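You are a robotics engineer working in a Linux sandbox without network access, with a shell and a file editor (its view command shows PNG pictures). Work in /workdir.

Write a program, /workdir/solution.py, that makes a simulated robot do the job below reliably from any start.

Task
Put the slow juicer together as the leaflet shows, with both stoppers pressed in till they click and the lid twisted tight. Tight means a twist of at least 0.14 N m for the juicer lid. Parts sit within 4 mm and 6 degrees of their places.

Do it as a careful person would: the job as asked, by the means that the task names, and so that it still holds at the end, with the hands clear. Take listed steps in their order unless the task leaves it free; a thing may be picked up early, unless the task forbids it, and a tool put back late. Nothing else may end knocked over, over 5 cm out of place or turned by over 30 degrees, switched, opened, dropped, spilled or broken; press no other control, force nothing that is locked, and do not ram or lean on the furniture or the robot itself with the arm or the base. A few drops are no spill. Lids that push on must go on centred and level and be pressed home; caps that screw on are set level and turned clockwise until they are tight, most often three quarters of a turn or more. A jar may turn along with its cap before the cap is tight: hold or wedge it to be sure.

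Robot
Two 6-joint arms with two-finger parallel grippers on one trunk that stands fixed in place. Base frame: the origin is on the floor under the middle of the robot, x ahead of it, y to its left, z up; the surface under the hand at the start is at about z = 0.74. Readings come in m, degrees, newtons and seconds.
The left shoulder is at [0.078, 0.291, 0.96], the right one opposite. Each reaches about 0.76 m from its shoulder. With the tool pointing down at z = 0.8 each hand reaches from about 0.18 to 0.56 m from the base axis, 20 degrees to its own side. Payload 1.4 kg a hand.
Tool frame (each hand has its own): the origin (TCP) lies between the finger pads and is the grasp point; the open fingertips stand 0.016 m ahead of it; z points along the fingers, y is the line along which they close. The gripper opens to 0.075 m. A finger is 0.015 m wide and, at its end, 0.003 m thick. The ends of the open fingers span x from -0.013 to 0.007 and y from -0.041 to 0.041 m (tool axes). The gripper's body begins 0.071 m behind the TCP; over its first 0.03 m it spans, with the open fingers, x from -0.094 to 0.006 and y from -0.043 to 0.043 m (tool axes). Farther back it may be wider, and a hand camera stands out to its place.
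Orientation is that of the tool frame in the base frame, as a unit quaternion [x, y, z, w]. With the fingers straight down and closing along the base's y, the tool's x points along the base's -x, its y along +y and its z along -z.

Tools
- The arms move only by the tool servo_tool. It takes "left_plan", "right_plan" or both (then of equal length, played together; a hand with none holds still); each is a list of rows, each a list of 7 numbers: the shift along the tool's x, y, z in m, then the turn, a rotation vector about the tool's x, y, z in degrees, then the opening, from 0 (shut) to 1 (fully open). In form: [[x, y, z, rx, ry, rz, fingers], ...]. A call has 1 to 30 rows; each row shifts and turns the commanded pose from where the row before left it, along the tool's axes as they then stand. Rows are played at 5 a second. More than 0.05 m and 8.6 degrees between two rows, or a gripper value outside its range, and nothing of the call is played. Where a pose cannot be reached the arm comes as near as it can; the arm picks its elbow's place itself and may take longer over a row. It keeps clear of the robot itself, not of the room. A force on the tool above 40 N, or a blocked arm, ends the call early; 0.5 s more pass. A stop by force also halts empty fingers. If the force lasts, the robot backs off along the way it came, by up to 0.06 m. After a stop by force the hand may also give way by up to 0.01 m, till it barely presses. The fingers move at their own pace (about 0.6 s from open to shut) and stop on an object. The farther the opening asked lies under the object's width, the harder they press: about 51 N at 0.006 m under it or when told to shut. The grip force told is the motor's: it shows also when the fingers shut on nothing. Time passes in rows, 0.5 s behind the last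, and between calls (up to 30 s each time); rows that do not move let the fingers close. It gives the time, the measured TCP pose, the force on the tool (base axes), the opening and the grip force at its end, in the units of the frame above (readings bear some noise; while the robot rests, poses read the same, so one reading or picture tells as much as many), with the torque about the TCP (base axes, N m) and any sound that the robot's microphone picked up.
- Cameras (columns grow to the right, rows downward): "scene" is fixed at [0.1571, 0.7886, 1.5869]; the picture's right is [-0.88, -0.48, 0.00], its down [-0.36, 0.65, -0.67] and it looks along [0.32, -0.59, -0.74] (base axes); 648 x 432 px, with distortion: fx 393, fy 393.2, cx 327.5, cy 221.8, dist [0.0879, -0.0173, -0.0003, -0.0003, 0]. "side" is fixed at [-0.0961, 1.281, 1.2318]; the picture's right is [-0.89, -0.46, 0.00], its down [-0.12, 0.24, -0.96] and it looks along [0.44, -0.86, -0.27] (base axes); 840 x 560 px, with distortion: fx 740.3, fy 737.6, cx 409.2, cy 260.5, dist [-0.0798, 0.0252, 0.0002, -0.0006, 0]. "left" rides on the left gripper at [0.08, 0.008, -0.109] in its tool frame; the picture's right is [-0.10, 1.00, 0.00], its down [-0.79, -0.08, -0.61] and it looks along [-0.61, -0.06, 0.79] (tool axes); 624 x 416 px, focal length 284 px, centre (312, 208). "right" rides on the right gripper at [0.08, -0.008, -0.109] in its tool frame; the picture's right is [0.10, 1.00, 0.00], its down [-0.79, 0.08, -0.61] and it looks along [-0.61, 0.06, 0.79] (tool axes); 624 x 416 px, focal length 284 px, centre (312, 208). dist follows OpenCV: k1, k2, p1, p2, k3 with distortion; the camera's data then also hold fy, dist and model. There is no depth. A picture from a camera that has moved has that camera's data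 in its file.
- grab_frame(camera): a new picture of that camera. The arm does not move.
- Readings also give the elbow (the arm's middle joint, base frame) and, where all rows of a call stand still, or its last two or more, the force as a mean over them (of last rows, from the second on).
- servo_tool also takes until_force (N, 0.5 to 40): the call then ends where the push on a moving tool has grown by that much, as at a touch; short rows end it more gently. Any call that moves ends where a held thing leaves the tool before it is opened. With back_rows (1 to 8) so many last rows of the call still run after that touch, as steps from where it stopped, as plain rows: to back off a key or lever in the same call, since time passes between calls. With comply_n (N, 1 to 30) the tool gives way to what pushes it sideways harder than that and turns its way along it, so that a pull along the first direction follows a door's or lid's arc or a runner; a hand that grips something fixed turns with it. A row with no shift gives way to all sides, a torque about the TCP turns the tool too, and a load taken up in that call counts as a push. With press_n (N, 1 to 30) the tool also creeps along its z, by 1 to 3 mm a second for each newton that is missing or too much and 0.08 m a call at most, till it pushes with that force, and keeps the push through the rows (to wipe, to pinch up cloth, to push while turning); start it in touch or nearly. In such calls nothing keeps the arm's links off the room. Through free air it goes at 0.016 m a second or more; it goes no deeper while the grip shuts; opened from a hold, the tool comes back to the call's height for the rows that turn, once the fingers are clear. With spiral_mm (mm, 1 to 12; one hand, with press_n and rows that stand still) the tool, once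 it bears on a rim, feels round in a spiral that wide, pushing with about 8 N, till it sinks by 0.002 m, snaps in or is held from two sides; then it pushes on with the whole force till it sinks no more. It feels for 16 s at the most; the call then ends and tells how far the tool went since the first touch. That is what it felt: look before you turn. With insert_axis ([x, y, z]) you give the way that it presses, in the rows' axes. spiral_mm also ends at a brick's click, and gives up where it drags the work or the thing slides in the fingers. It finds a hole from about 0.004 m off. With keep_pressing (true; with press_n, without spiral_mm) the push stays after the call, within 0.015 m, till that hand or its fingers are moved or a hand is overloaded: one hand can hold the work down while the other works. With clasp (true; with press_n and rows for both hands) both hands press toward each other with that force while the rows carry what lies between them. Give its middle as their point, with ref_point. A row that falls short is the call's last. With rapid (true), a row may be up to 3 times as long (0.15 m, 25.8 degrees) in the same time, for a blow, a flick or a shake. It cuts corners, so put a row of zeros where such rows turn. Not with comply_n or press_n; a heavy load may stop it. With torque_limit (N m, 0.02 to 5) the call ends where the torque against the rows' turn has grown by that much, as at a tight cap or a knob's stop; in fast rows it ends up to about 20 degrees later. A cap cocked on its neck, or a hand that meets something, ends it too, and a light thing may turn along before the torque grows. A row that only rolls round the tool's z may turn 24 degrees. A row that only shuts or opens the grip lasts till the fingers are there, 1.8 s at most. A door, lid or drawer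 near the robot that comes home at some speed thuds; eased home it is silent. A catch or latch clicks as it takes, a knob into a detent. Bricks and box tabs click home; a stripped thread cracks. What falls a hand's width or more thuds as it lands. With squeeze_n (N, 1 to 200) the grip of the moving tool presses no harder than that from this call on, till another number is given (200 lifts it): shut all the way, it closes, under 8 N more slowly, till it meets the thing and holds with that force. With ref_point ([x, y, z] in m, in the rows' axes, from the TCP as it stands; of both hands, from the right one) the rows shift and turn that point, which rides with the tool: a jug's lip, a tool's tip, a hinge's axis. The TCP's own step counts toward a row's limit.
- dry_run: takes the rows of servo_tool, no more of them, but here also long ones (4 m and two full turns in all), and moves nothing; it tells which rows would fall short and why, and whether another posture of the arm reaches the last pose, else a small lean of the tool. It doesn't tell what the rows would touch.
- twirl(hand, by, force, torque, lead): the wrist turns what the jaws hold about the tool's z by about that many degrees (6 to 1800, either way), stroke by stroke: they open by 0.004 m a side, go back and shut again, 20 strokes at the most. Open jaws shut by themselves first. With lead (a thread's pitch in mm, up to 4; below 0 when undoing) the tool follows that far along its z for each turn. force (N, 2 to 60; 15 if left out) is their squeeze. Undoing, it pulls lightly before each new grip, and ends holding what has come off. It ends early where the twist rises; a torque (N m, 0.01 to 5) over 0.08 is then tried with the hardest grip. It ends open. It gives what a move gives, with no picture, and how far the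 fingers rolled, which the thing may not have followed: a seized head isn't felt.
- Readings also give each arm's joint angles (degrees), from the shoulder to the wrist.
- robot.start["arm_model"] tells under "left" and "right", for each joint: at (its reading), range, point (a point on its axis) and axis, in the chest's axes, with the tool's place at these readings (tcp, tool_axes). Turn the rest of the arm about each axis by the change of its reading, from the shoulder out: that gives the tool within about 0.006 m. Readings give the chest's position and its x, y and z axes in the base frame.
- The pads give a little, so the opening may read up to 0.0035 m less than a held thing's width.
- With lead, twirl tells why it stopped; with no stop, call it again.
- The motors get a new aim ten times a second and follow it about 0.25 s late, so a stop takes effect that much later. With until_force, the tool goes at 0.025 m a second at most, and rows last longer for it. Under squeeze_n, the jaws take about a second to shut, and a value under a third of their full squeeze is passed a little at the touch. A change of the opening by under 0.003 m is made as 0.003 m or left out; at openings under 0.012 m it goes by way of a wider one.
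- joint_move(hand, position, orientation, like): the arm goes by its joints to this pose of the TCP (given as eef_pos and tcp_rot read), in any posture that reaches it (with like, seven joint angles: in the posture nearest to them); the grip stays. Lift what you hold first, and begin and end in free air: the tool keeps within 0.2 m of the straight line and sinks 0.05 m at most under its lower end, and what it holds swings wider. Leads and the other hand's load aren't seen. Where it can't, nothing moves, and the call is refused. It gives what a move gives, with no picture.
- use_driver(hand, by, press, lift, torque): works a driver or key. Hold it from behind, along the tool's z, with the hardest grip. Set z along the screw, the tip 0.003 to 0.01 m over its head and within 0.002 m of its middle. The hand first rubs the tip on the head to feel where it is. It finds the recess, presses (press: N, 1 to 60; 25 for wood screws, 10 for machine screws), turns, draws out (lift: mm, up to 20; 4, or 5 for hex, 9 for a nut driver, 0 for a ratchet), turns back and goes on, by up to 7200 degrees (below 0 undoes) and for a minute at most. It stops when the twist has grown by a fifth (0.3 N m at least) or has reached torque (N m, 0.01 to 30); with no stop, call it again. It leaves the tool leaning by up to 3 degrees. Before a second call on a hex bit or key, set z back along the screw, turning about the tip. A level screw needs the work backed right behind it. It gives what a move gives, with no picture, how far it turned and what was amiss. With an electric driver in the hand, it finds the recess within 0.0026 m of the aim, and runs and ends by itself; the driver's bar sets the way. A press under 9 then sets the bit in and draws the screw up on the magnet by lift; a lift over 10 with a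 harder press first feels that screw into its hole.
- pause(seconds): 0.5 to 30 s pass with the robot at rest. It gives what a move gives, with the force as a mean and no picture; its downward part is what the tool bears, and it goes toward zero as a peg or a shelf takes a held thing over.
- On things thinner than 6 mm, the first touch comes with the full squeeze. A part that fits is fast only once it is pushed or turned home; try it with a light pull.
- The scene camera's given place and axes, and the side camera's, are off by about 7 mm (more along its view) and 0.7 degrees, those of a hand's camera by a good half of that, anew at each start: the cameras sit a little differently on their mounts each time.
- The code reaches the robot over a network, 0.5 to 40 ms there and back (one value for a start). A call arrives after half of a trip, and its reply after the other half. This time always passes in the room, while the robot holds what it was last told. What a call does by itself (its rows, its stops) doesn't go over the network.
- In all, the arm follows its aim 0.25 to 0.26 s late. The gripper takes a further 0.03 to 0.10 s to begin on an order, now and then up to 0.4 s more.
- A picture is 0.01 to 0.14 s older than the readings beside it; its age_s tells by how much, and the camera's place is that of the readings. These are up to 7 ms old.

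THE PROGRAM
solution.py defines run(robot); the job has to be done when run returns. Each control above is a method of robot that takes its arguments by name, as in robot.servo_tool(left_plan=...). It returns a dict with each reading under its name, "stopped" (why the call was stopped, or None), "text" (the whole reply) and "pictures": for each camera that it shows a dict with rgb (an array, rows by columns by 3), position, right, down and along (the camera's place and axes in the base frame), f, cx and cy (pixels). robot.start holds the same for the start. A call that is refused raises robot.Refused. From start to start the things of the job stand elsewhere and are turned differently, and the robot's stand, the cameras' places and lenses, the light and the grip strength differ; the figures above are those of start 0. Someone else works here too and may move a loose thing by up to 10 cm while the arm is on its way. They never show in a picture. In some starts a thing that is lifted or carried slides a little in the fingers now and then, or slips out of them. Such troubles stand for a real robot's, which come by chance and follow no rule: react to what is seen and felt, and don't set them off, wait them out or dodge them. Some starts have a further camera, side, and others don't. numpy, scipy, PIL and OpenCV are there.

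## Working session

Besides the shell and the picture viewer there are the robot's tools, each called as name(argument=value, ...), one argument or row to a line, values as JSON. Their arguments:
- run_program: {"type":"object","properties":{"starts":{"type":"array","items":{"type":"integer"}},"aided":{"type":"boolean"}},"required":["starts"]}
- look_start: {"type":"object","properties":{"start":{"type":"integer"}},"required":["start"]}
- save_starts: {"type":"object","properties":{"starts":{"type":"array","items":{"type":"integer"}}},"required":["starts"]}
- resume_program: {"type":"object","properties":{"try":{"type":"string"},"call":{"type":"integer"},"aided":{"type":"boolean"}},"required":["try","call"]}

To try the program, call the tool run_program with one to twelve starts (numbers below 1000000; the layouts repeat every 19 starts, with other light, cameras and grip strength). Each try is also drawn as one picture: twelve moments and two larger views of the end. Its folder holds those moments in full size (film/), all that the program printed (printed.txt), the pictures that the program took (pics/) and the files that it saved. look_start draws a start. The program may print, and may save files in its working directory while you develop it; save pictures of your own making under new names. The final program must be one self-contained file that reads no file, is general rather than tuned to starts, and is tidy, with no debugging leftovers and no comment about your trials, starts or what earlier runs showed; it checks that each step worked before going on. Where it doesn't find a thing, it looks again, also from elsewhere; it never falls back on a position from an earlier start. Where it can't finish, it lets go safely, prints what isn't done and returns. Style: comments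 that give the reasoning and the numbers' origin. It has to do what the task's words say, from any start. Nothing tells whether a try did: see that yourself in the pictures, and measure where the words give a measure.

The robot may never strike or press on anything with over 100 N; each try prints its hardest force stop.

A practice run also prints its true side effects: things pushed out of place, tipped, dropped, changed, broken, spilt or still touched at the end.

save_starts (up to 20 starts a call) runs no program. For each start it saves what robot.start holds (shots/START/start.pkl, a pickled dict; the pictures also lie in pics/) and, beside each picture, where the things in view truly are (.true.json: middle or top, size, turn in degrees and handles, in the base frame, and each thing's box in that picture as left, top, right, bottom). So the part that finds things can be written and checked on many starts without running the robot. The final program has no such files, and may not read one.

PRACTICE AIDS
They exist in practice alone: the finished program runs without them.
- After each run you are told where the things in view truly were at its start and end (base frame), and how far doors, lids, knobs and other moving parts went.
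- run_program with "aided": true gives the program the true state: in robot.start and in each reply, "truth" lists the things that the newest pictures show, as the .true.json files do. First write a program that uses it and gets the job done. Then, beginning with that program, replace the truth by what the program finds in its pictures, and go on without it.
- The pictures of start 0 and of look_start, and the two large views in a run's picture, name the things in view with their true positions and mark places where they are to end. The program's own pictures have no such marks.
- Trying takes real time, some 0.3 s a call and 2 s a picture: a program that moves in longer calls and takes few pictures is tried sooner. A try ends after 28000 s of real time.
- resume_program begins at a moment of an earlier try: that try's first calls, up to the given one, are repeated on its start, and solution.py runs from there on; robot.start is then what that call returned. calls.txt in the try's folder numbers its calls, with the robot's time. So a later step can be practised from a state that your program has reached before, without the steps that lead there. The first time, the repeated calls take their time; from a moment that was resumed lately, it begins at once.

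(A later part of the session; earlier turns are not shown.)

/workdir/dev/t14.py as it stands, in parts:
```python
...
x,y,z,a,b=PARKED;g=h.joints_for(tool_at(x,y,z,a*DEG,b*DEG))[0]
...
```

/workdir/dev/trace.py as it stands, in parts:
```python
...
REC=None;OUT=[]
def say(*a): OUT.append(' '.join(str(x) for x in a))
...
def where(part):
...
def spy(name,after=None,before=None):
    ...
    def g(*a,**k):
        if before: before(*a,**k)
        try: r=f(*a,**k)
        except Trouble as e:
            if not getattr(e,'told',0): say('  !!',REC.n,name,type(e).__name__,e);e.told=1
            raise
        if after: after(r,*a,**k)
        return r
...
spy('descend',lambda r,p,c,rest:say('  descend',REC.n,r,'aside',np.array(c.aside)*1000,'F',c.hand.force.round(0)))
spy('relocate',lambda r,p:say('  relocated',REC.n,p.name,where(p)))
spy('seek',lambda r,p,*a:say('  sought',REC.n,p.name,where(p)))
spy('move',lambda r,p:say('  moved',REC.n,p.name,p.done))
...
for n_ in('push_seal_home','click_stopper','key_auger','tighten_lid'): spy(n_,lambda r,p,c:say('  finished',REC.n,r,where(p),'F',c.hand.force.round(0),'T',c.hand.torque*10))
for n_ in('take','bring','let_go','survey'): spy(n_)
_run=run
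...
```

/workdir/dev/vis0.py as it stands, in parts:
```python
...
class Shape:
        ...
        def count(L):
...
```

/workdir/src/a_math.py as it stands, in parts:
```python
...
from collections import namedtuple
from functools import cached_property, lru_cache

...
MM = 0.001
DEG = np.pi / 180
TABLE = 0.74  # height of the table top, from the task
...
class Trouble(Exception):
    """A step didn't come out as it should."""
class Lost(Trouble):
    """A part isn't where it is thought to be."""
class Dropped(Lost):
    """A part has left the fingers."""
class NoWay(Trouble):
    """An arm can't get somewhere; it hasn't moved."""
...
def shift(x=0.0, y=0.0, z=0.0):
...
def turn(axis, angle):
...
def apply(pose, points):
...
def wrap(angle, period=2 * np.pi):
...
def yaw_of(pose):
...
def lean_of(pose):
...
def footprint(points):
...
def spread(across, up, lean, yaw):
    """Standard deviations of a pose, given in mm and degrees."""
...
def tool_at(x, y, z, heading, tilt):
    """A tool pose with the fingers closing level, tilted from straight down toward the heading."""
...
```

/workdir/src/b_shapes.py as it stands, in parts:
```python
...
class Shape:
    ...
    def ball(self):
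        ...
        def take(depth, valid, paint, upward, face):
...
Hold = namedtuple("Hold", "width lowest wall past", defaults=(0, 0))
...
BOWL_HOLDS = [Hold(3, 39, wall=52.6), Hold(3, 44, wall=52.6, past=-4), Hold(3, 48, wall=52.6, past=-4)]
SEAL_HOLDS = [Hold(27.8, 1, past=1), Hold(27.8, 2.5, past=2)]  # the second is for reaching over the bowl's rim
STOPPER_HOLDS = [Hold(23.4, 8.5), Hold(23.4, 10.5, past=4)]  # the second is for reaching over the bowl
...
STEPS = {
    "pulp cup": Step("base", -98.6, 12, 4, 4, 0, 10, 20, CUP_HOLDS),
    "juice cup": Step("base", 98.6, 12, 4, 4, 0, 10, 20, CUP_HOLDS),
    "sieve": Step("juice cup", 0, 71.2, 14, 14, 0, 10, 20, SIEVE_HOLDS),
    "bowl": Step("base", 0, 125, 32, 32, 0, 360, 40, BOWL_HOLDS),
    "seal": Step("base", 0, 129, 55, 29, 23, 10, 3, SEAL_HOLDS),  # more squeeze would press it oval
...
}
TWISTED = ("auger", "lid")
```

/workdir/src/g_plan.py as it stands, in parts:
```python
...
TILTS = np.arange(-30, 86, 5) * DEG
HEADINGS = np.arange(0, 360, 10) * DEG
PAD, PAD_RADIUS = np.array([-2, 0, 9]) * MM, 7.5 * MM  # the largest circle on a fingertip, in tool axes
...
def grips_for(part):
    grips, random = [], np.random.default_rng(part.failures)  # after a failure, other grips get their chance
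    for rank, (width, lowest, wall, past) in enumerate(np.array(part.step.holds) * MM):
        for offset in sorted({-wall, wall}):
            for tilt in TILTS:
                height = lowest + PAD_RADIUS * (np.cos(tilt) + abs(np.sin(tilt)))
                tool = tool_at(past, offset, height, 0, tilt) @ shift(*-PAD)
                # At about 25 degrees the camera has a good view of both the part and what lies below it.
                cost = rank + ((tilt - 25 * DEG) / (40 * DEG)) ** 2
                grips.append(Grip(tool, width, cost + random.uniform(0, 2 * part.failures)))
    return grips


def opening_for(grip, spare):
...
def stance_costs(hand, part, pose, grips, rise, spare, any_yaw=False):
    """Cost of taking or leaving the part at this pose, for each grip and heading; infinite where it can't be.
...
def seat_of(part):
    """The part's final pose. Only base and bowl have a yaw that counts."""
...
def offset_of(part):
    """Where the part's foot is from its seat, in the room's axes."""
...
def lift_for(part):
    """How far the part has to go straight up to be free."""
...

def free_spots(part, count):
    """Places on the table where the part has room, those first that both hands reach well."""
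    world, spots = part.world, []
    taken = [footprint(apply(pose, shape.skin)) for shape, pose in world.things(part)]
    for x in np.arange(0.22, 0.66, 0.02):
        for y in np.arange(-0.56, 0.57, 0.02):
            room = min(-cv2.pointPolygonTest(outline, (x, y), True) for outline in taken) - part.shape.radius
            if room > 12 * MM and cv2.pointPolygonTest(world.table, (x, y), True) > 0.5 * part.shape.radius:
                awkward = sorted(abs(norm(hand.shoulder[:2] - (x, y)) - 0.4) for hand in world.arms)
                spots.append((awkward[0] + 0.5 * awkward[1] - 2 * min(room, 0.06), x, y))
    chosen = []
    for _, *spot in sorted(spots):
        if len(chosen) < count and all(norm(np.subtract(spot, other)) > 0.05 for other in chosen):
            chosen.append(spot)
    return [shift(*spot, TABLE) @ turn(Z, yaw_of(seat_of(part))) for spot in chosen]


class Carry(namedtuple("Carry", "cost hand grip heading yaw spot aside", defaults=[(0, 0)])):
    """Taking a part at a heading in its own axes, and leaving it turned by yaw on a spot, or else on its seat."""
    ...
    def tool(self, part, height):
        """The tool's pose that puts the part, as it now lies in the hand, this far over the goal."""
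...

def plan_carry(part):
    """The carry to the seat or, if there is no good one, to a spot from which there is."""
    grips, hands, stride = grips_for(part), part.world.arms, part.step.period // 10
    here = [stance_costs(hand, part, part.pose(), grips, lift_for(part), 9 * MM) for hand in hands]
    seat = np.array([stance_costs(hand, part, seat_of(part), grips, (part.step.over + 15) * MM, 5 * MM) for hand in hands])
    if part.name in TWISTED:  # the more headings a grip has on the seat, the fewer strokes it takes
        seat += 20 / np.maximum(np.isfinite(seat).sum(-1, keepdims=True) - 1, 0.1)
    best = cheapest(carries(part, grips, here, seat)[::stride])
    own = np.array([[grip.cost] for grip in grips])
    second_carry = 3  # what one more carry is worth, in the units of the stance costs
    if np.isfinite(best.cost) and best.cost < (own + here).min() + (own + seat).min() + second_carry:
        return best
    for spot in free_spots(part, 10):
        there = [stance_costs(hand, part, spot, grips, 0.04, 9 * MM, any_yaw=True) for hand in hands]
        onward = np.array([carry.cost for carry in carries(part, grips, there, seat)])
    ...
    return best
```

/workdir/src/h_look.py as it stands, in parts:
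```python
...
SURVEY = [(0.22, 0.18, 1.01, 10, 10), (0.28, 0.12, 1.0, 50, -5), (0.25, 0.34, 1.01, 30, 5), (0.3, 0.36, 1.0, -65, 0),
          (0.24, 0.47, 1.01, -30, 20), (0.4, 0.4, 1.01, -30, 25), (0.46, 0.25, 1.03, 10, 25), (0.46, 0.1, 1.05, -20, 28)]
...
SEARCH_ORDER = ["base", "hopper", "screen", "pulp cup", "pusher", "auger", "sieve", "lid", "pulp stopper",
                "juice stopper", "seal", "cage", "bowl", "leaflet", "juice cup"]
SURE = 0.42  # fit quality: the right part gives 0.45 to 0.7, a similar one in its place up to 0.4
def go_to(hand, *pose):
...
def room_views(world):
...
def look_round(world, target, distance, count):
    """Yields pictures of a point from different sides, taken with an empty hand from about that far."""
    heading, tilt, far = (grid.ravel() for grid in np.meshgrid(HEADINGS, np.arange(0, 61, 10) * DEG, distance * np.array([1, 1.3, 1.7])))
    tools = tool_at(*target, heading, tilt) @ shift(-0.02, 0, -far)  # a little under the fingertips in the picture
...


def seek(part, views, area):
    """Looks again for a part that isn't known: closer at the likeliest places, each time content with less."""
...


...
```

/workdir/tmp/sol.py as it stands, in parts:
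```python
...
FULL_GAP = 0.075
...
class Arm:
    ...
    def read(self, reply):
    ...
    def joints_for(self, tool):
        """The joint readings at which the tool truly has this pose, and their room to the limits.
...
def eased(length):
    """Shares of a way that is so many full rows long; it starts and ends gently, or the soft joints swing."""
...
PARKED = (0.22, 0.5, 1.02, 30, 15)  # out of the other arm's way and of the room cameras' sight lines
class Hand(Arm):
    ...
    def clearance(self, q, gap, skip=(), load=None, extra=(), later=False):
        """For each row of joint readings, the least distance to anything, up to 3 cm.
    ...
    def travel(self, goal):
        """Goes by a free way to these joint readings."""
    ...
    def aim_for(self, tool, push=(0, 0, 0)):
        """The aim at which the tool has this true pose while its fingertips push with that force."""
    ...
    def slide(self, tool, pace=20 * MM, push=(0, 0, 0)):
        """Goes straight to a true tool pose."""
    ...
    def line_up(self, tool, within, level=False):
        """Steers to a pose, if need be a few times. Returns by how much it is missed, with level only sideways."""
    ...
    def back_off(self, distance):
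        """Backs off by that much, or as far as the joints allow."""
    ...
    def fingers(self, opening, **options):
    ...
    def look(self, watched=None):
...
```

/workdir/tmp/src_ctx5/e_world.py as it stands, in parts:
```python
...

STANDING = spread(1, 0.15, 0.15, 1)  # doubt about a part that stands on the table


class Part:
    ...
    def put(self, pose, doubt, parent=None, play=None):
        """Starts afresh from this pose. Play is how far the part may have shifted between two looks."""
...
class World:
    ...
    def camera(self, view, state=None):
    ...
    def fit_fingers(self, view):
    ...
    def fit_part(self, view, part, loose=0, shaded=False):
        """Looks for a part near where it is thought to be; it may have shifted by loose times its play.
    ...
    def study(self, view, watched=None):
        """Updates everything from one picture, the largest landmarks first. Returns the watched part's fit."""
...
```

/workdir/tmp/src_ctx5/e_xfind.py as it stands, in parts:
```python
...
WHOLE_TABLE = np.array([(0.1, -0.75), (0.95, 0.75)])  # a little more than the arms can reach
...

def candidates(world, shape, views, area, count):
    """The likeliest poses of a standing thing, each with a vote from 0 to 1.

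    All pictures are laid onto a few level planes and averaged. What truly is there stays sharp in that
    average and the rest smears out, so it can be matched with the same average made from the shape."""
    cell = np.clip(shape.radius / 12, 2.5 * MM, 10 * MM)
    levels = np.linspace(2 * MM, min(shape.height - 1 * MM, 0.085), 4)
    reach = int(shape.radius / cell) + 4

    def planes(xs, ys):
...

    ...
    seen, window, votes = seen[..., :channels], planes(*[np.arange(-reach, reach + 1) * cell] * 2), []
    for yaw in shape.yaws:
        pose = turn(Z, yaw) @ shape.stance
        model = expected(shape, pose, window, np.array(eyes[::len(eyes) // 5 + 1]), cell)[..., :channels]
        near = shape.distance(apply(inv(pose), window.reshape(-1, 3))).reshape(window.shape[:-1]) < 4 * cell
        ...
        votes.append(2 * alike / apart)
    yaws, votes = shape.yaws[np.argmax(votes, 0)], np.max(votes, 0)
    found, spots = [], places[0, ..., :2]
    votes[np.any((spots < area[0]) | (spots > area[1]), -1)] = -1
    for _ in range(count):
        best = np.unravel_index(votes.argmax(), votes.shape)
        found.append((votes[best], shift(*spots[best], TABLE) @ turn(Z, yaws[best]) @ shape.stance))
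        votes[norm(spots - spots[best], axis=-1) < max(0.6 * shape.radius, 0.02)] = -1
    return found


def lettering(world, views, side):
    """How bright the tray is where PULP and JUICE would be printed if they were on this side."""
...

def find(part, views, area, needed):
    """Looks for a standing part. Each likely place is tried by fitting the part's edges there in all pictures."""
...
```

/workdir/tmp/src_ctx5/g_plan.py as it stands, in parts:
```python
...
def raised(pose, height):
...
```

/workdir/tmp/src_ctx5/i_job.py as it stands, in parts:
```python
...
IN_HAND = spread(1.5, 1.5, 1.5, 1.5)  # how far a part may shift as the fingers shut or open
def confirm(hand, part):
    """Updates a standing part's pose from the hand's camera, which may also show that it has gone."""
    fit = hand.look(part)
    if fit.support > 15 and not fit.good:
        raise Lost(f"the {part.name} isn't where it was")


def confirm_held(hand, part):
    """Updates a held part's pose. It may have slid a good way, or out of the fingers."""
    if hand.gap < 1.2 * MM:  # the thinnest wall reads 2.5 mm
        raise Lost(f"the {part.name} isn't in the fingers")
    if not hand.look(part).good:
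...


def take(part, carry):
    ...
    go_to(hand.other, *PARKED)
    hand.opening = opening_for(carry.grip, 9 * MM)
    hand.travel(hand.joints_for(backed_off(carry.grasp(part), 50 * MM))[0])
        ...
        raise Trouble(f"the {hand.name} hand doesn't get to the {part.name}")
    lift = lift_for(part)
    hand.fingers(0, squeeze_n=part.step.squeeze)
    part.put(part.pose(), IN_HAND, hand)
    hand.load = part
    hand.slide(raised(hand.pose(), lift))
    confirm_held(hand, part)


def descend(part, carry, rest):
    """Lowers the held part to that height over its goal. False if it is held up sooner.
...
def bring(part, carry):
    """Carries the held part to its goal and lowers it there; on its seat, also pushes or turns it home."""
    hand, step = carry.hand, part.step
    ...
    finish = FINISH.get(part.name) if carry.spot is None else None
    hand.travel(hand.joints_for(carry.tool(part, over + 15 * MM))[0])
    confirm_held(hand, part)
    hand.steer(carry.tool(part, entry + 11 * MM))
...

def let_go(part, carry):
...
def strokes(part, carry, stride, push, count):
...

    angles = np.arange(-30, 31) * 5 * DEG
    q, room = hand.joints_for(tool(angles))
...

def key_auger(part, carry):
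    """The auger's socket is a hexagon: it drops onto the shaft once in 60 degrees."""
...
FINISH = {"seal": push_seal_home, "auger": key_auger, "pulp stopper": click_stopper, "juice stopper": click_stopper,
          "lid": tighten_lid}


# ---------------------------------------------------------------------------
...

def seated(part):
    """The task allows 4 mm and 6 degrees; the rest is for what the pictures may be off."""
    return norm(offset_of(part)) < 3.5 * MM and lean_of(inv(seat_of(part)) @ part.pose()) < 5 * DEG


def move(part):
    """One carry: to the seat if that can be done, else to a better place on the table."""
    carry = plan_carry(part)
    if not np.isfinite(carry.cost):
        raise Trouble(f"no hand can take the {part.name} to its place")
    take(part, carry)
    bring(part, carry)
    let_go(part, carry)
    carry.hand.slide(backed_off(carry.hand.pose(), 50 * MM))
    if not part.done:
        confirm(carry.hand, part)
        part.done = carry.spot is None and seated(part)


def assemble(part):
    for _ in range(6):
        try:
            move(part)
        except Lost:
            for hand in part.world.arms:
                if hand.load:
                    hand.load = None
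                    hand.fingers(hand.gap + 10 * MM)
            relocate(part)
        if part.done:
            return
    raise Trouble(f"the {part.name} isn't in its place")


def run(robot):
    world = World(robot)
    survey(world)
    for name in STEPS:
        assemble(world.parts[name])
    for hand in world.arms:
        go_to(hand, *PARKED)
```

```bash
cd /workdir && python3 - <<'E'
def sub(f,a,b,n=1):
    s=open('src/'+f).read();assert s.count(a)>=1,(f,a[:50]);open('src/'+f,'w').write(s.replace(a,b) if n==0 else s.replace(a,b,n))
def cut(f,a,b,new):
    s=open('src/'+f).read();i=s.index(a);j=s.index(b,i) if b else len(s);open('src/'+f,'w').write(s[:i]+new+s[j:])
sub('b_shapes.py',"SEAL_HOLDS = [Hold(27.8, 1, past=1), Hold(27.8, 2.5, past=2)]","SEAL_HOLDS = [Hold(24.5, 1, past=1), Hold(24.5, 2.5, past=2)]")
sub('b_shapes.py','TWISTED = ("auger", "lid")','TWISTED = ("auger", "lid")\nSTICKING = ("seal", "lid")  # half way home, these can\'t simply be lifted off again')
# ---- finding
sub('e_xfind.py','''def candidates(world, shape, views, area, count):
    """The likeliest poses of a standing thing, each with a vote from 0 to 1.
''','''def candidates(world, shape, views, area, stance, yaws):
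    """The likeliest poses of a thing on the table, each with a vote from 0 to 1.
''')
sub('e_xfind.py','''    cell = np.clip(shape.radius / 12, 2.5 * MM, 10 * MM)
    levels = np.linspace(2 * MM, min(shape.height - 1 * MM, 0.085), 4)
    reach = int(shape.radius / cell) + 4
''','''    body = apply(stance, shape.skin)
    radius = norm(body[:, :2], axis=1).max()
    cell = np.clip(radius / 12, 2.5 * MM, 10 * MM)
    levels = np.linspace(2 * MM, min(body[:, Z].max() - 1 * MM, 0.085), 4)
    reach = int(radius / cell) + 4
''')
sub('e_xfind.py','''    for yaw in shape.yaws:
        pose = turn(Z, yaw) @ shape.stance
''','''    for yaw in yaws:
        pose = turn(Z, yaw) @ stance
''')
sub('e_xfind.py','shape.yaws[np.argmax(votes, 0)]','yaws[np.argmax(votes, 0)]')
sub('e_xfind.py','for _ in range(count):','for _ in range(5):')
sub('e_xfind.py','@ turn(Z, yaws[best]) @ shape.stance))','@ turn(Z, yaws[best]) @ stance))')
sub('e_xfind.py','max(0.6 * shape.radius, 0.02)] = -1\n    return found\n','''max(0.6 * radius, 0.02)] = -1
    return found


def likely_poses(part, views, area, fallen=False):
    """The best candidates for a part that stands or, if it may have fallen, lies in any way."""
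    stances = [(part.shape.stance, part.shape.yaws)]
    for stance in part.shape.falls if fallen else ():
        stances.append((stance, part.shape.yaws if stance[Z, Z] < -0.99 else np.arange(0, 360, 15) * DEG))
    options = sum((candidates(part.world, part.shape, views, area, *stance) for stance in stances), [])
    options.sort(key=lambda option: -option[0])
    return [option for option in options[:8] if option[0] > 0.7 * options[0][0]]
''')
cut('e_xfind.py','def find(part',None,'''def find(part, views, options, needed):
    """Tries each (vote, pose) by fitting the part's edges there in all pictures, and keeps the best."""
    world, part.known = part.world, False
    before, trials = (world.state, world.covariance, part.rest, part.parent, part.play), []
    for vote, pose in options:
        # The nearest pictures go first. The base has to start with the room cameras, as the arms still err.
        if part is not world.base:
            views = sorted(views, key=lambda view: norm(world.camera(view)[:3, 3] - pose[:3, 3]))
        standing = np.allclose(pose[Z], part.shape.stance[Z] + [0, 0, 0, TABLE])
        across = 3 + 0.06 * part.shape.radius / MM
        doubt, play = (spread(across, 0.15, 0.15, 8), STANDING) if standing else (spread(across, across, 8, 8), LYING)
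        for yaw in (0, np.pi) if part.name == "bowl" else (0,):
            world.state, world.covariance = (np.copy(array) for array in before[:2])
            part.put(pose @ turn(Z, yaw), doubt, play=play)
            fits = [world.fit_part(view, part) for view in views]
            support = np.sqrt([fit.support for fit in fits])
            quality = support @ [fit.quality for fit in fits] / (support.sum() + 5)
            if quality > needed:
                trials.append((quality + 0.3 * vote, (world.state, world.covariance, part.rest, None, play)))
    world.state, world.covariance, part.rest, part.parent, part.play = max([(0, before), *trials], key=lambda t: t[0])[1]
    part.known = bool(trials)
    if part.known and part is world.base and lettering(world, views, 1) > lettering(world, views, -1):
        part.put(part.pose() @ turn(Z, np.pi), STANDING)
    return part.known
''')
sub('e_world.py','''STANDING = spread(1, 0.15, 0.15, 1)  # doubt about a part that stands on the table
''','''STANDING, LYING = spread(1, 0.15, 0.15, 1), spread(1, 1, 1, 1)  # doubt about a part upright on the table, and otherwise
''')
# ---- looking
cut('h_look.py','def seek(part',None,'''def tour(world):
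    """Pictures of the whole table from all cameras."""
    for hand in world.arms:
        hand.opening = 4 * MM  # nearly shut, the fingers hide least
        go_to(hand, *PARKED)
    views = room_views(world)
    for hand in world.arms:
        for pose in SURVEY:
            go_to(hand, *pose)
            views.append(world.view(hand.name))
        go_to(hand, *PARKED)
    return views


def studied(world, views):
    for view in views:
        world.study(view)
        yield view


def seek(part, views, area, fallen=False, guesses=()):
    """Looks again for a part that isn't known: closer at the likeliest places, each time content with less."""
    world, views = part.world, list(views)
    for needed in SURE, 0.37, 0.32:
        for _, pose in likely_poses(part, views, area, fallen)[:1 if needed == SURE else 2]:
            views += studied(world, look_round(world, apply(pose, part.shape.ball()[0]), 0.17, 2))
        if find(part, views, likely_poses(part, views, area, fallen) + list(guesses), needed):
            return
        if area is not WHOLE_TABLE:
            area = WHOLE_TABLE
            views += studied(world, tour(world))
    raise Trouble(f"the {part.name} is nowhere to be seen")


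def survey(world):
    for hand in world.arms:
        world.fit_fingers(world.view(hand.name, world.robot.start["pictures"][hand.name]))
    views, parts = tour(world), [world.parts[name] for name in SEARCH_ORDER]
    for part in parts:
        if not find(part, views, likely_poses(part, views, WHOLE_TABLE), SURE) and part is world.base:
            seek(part, views, WHOLE_TABLE)
    for part in parts:
        if part.step and not part.known and not find(part, views, likely_poses(part, views, WHOLE_TABLE), SURE):
            seek(part, views, WHOLE_TABLE)
    world.table = footprint(np.vstack([apply(part.pose(), part.shape.skin) for part in parts if part.step]))


def relocate(part, dropped):
    """Finds a part that has been moved or dropped, the former first without moving, as it may be right by a hand."""
    world, last, part.known = part.world, part.pose(), False
    area = last[:2, 3] + [[-0.16], [0.16]]  # a part is moved by 10 cm at the most, and few roll farther
    if not dropped:
        views = room_views(world) + [world.view(hand.name) for hand in world.arms]
        if find(part, views, likely_poses(part, views, area), SURE):
            return
    for hand in world.arms:
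        hand.back_off(TABLE + 0.15 - hand.pose()[Z, 3])
    # Over the juicer, it may also have stayed where it was or sunk onto its seat.
    over_seat = norm(offset_of(part)[:2]) < 0.03
    guesses = [(0.5, last), (0.5, shift(z=-offset_of(part)[Z]) @ last), (0.5, seat_of(part))] if over_seat else []
    views = list(studied(world, look_round(world, last[:3, 3] if over_seat else (*last[:2, 3], TABLE), 0.22, 4)))
    seek(part, views + room_views(world), area, True, guesses)
''')
sub('h_look.py','''    heading, tilt, far = (grid''','''    target = np.array(target)
    heading, tilt, far = (grid''')
# ---- planning
sub('g_plan.py','''    grips, random = [], np.random.default_rng(part.failures)  # after a failure, other grips get their chance
''','''    # After a failure, grips between the grid's angles and dearer ones get their chance.
    grips, random = [], np.random.default_rng(part.failures)
    twist, tip = random.uniform(-1, 1, 2) * [5 * DEG, 2.5 * DEG] * (part.failures > 0)
''')
sub('g_plan.py','for tilt in TILTS:','for tilt in TILTS + tip:')
sub('g_plan.py','tool = tool_at(past, offset, height, 0, tilt) @ shift(*-PAD)','tool = turn(Z, twist) @ tool_at(past, offset, height, 0, tilt) @ shift(*-PAD)')
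sub('g_plan.py','cost + random.uniform(0, 2 * part.failures)','cost + random.uniform(0, min(1.5 * part.failures, 4))')
sub('g_plan.py','''def free_spots(part, count):''','''def stuck(part):
    """Whether the part is centred on its seat and may be partly pushed or screwed on."""
    offset = offset_of(part)
    return (part.name in STICKING and norm(offset[:2]) < 4 * MM and offset[Z] < (part.step.rest + 4) * MM
            and lean_of(part.pose()) < 6 * DEG)


def free_spots(part, count):''')
sub('g_plan.py','''    seat = np.array([stance_costs(hand, part, seat_of(part), grips, (part.step.over + 15) * MM, 5 * MM) for hand in hands])
''','''    seat = seat_costs(part, grips)
''')
sub('g_plan.py','''def plan_carry(part):''','''def seat_costs(part, grips):
    pose = raised(seat_of(part), 6 * MM * (part.name == "seal"))  # on its last bit, the fingers may brush the bowl's rim
    return np.array([stance_costs(hand, part, pose, grips, (part.step.over + 15) * MM, 5 * MM) for hand in part.world.arms])


def plan_carry(part):''')
sub('g_plan.py','''    if np.isfinite(best.cost) and best.cost < (own''','''    if stuck(part) or np.isfinite(best.cost) and best.cost < (own''')
sub('g_plan.py','''    here = [stance_costs(hand, part, part.pose(), grips, lift_for(part), 9 * MM) for hand in hands]
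    seat = seat_costs(part, grips)
''','''    seat = seat_costs(part, grips)
    here = [stance_costs(hand, part, part.pose(), grips, lift_for(part), spare_for(part)) for hand in hands]
''')
sub('g_plan.py','''def stuck(part):''','''def spare_for(part):
    """How far the open fingers stay off a part that they are to take; less where there is little room."""
    return 5 * MM if norm(offset_of(part)[:2]) < 0.02 else 9 * MM


def stuck(part):''')
s=open('src/g_plan.py').read()
s+='''

def plan_way_out(part, carry, origin):
    """The carry that leaves a held part on the table, with the grip as it is."""
    grip = carry.grip._replace(tool=inv(part.pose()) @ carry.hand.pose())
    spots = free_spots(part, 10) + [origin] * bool(abs(origin[Z, 3] - TABLE) < 2 * MM and lean_of(origin) < 2 * DEG)
    costs = np.array([stance_costs(carry.hand, part, spot, [grip], 0.04, 5 * MM)[0] for spot in spots])
    if not np.isfinite(costs).any():
        raise NoWay(f"there is no place to put the {part.name} down")
    s, h = np.unravel_index(costs.argmin(), costs.shape)
    return carry._replace(spot=spots[s], yaw=HEADINGS[h])
'''
open('src/g_plan.py','w').write(s)
# ---- job
sub('i_job.py','''    if fit.support > 15 and not fit.good:
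''','''    if fit.support > 15 and not fit.good and fit.quality < 0.38:  # any edges at all: a bare place gives up to 0.31
''')
sub('i_job.py','''        raise Lost(f"the {part.name} isn't in the fingers")''','''        raise Dropped(f"the {part.name} isn't in the fingers")''')
sub('i_job.py','hand.opening = opening_for(carry.grip, 9 * MM)','hand.opening = opening_for(carry.grip, spare_for(part))')
sub('i_job.py','''    lift = lift_for(part)
    hand.fingers(0, squeeze_n=part.step.squeeze)
    part.put(part.pose(), IN_HAND, hand)
    hand.load = part
    hand.slide(raised(hand.pose(), lift))
    confirm_held(hand, part)
''','''    hand.fingers(0, squeeze_n=part.step.squeeze)
    if hand.gap < 1.2 * MM or abs(hand.gap - carry.grip.width) > 5 * MM:  # the pads give by up to 3.5 mm
        hand.fingers(opening_for(carry.grip, spare_for(part)))
        raise Lost(f"the fingers have missed the {part.name}")
    part.put(part.pose(), IN_HAND, hand)
    hand.load = part
''')
sub('i_job.py','''    hand.travel(hand.joints_for(carry.tool(part, over + 15 * MM))[0])
''','''    hand.slide(raised(hand.pose(), lift_for(part)))
    confirm_held(hand, part)
    hand.travel(hand.joints_for(carry.tool(part, over + 15 * MM))[0])
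''')
sub('i_job.py','''    """Carries the held part to its goal and lowers it there;''','''    """Lifts the held part, carries it to its goal and lowers it there;''')
sub('i_job.py',''' on its seat, also pushes or turns it home."""''',''' on its seat, also pushes or turns it home."""''')
cut('i_job.py','    angles = np.arange(-30, 31) * 5 * DEG','def key_auger','''    def arc(angle):
        """How far back and on the hand can turn from this angle."""
        turns = np.arange(-40, 41) * 5 * DEG
        q, room = hand.joints_for(tool(angle + turns))
        barred = turns[(room < 2 * DEG) | (hand.clearance(q, opening_for(carry.grip, 5 * MM)) < 1 * MM)]
        return angle + np.array([barred[barred < 0].max(initial=turns[0]), barred[barred > 0].min(initial=turns[-1])]) + [5 * DEG, -5 * DEG]

    start = 0
    for _ in range(count):
        first, last = arc(start)
        for angle in np.linspace(start, last, int(np.ceil((last - start) / stride)) + 1):
            hand.slide(tool(angle), push=(0, 0, -push))
            yield
        hand.slide(hand.pose())
        hand.fingers(opening_for(carry.grip, 5 * MM))
        hand.play(hand.aim_for(tool(angle)) for angle in last + (first - last) * eased((last - first) / (5 * DEG)))
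        hand.look(part)
        hand.line_up(tool(first), 1.5 * MM)
        hand.fingers(0, squeeze_n=part.step.squeeze)
        start = first


''')
cut('i_job.py','def seated(part):',None,'''def seated(part):
    """The task allows 4 mm and 6 degrees; the rest is for what the pictures may be off."""
    pose = inv(seat_of(part)) @ part.pose()
    twist = abs(wrap(yaw_of(pose), part.step.period * DEG)) * (part.step.period >= 180)
    return norm(pose[:3, 3]) < 3.5 * MM and max(lean_of(pose), twist) < 5 * DEG


def move(part):
    """One carry: to the seat if that can be done, else to a better place on the table."""
    carry, origin = plan_carry(part), part.pose()
    if not np.isfinite(carry.cost):
        raise NoWay(f"no hand can take the {part.name} to its place")
    take(part, carry)
    try:
        if stuck(part):
            FINISH[part.name](part, carry._replace(yaw=yaw_of(inv(seat_of(part)) @ part.pose())))
        else:
            bring(part, carry)
    except Lost:
        raise
    except Trouble:
        part.failures += 1
        if not stuck(part):
            carry = plan_way_out(part, carry, origin)
            bring(part, carry)
    let_go(part, carry)
    carry.hand.back_off(50 * MM)
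    if not part.done:
        confirm(carry.hand, part)
        part.done = carry.spot is None and part.name not in FELT and seated(part)
        part.failures += carry.spot is None and not part.done


def release(hand, lower):
    """Gets rid of the load after all else has failed; if it is still held, only once it rests on something."""
    part = hand.load
    with suppress(Trouble):
        if lower:
            height = apply(part.pose(), part.shape.skin)[:, Z].min() - TABLE
            descend(part, Carry(0, hand, None, 0, 0, raised(part.pose(), -height)), 0)
    part.put(part.pose(), IN_HAND)
    hand.load = None
    hand.fingers(min(hand.gap + 10 * MM, FULL_GAP))


def assemble(part):
    """Tries until the part is in its place. Only mishaps that a new try may repeat count as failures."""
    for _ in range(12):
        before = part.pose()
        try:
            move(part)
        except Trouble as trouble:
            holders = [hand for hand in part.world.arms if hand.load]
            for hand in holders:
                release(hand, not isinstance(trouble, Lost))
            if holders or isinstance(trouble, Lost):
                relocate(part, dropped=bool(holders))
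            part.failures += not holders and norm((part.pose() - before)[:3, 3]) < 0.01
        if part.done:
            return
    raise Trouble(f"the {part.name} doesn't get into its place")


def run(robot):
    world = World(robot)
    try:
        survey(world)
        for name in STEPS:
            assemble(world.parts[name])
    except Trouble as trouble:
        print(f"Giving up, as {trouble}. Not done:", ", ".join(name for name in STEPS if not world.parts[name].done))
    for hand in world.arms:
        with suppress(Trouble):
            go_to(hand, *PARKED)
''')
sub('i_job.py','''          "lid": tighten_lid}
''','''          "lid": tighten_lid}
FELT = ("pulp stopper", "juice stopper", "lid")  # a picture can't tell that these are home
''')
sub('a_math.py','from functools','from contextlib import suppress\nfrom functools')
# ---- trace
sub('../dev/trace.py',"spy('relocate',lambda r,p:","spy('relocate',lambda r,p,dropped:")
sub('../dev/trace.py',"spy('seek',lambda r,p,*a:say('  sought',REC.n,p.name,where(p)))","spy('seek',lambda r,p,*a:say('  sought',REC.n,p.name,where(p),'lean%.0f'%(lean_of(p.pose())/DEG)))")
sub('../dev/trace.py',"after(r,*a,**k)","after(r,*a,*k.values())")
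sub('../dev/trace.py',"for n_ in('take','bring','let_go','survey'): spy(n_)","for n_ in('take','bring','let_go','survey','plan_way_out'): spy(n_)")
E
python3 dev/build.py aid rec trace; cat dev/t14.py; cd dev; (OMP_NUM_THREADS=1 timeout 550 python3 t4.py 0 1 3 6 > ../tmp/o1 2>&1 & OMP_NUM_THREADS=1 timeout 550 python3 t4.py 9 13 7 8 > ../tmp/o2 2>&1; wait); cat ../tmp/o1 ../tmp/o2
```

```text
1929 lines
from replay import *
import build,time;S=build.load('aid');from sol import *
d=pickle.load(open('runs/019_start38/log.pkl','rb'));W=World(Fake(d['start']));h=W.arms[0]
x,y,z,a,b=PARKED;g=h.joints_for(tool_at(x,y,z,a*DEG,b*DEG))[0]
print(h.clearance(np.linspace(h.q,g,12),.075)*1000)
print(h.route(g))
0 24s  pulpcup:l35/1 juicecu:r45/1 sieve:r50/1 bowl:l35/4 seal:l30/3 cage:l40/3 screen:l40/4 auger:l50/4 pulpsto:l30/1 juicest:r50/2 lid:l70/4 hopper:r25/6>l45/3 pusher:l60/2
1 51s  pulpcup:l30/1 juicecu:r25/8>l35/6 sieve:l35/3 bowl:l20/6>l25/3 seal:l30/3 cage:l35/3 screen:l35/4 auger:l55/3 pulpsto:l25/1 juicest:XXX lid:l55/4 hopper:r60/5 pusher:l55/2
3 30s  pulpcup:l60/3 juicecu:r25/4>l40/1 sieve:l35/1 bowl:l35/4 seal:l35/7 cage:l45/3 screen:l45/4 auger:l65/4 pulpsto:r40/1 juicest:l35/1 lid:r75/5 hopper:r60/5 pusher:l65/2
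6 13s  pulpcup:l35/1 juicecu:r35/1 sieve:r35/1 bowl:l40/5 seal:l35/7 cage:l45/3 screen:l45/4 auger:l65/4 pulpsto:l30/1 juicest:r35/2 lid:l65/4 hopper:r55/4 pusher:l65/2
9 14s  pulpcup:l70/8 juicecu:r35/1 sieve:r35/1 bowl:l50/9>l40/4 seal:r35/8 cage:l45/3 screen:l50/4 auger:l65/4 pulpsto:r50/3 juicest:r35/1 lid:r65/4 hopper:r50/4 pusher:r65/2
13 25s  pulpcup:l35/1 juicecu:r35/1 sieve:r35/1 bowl:l65/16>l40/5 seal:r50/16>r35/8 cage:l45/3 screen:l50/4 auger:l65/4 pulpsto:l35/1 juicest:r35/1 lid:r65/4 hopper:r50/3 pusher:r65/2
7 15s  pulpcup:l40/1 juicecu:r30/1 sieve:r30/1 bowl:l30/3 seal:l30/3 cage:l35/3 screen:l40/4 auger:l55/3 pulpsto:l30/1 juicest:r35/1 lid:l65/4 hopper:r60/5 pusher:l60/2
8 27s  pulpcup:l20/1 juicecu:r40/1 sieve:l30/1 bowl:l20/2 seal:l10/9>l25/3 cage:r35/2 screen:l30/4 auger:r50/3 pulpsto:l5/5 juicest:r20/4 lid:l50/3 hopper:r40/2 pusher:l50/1
```

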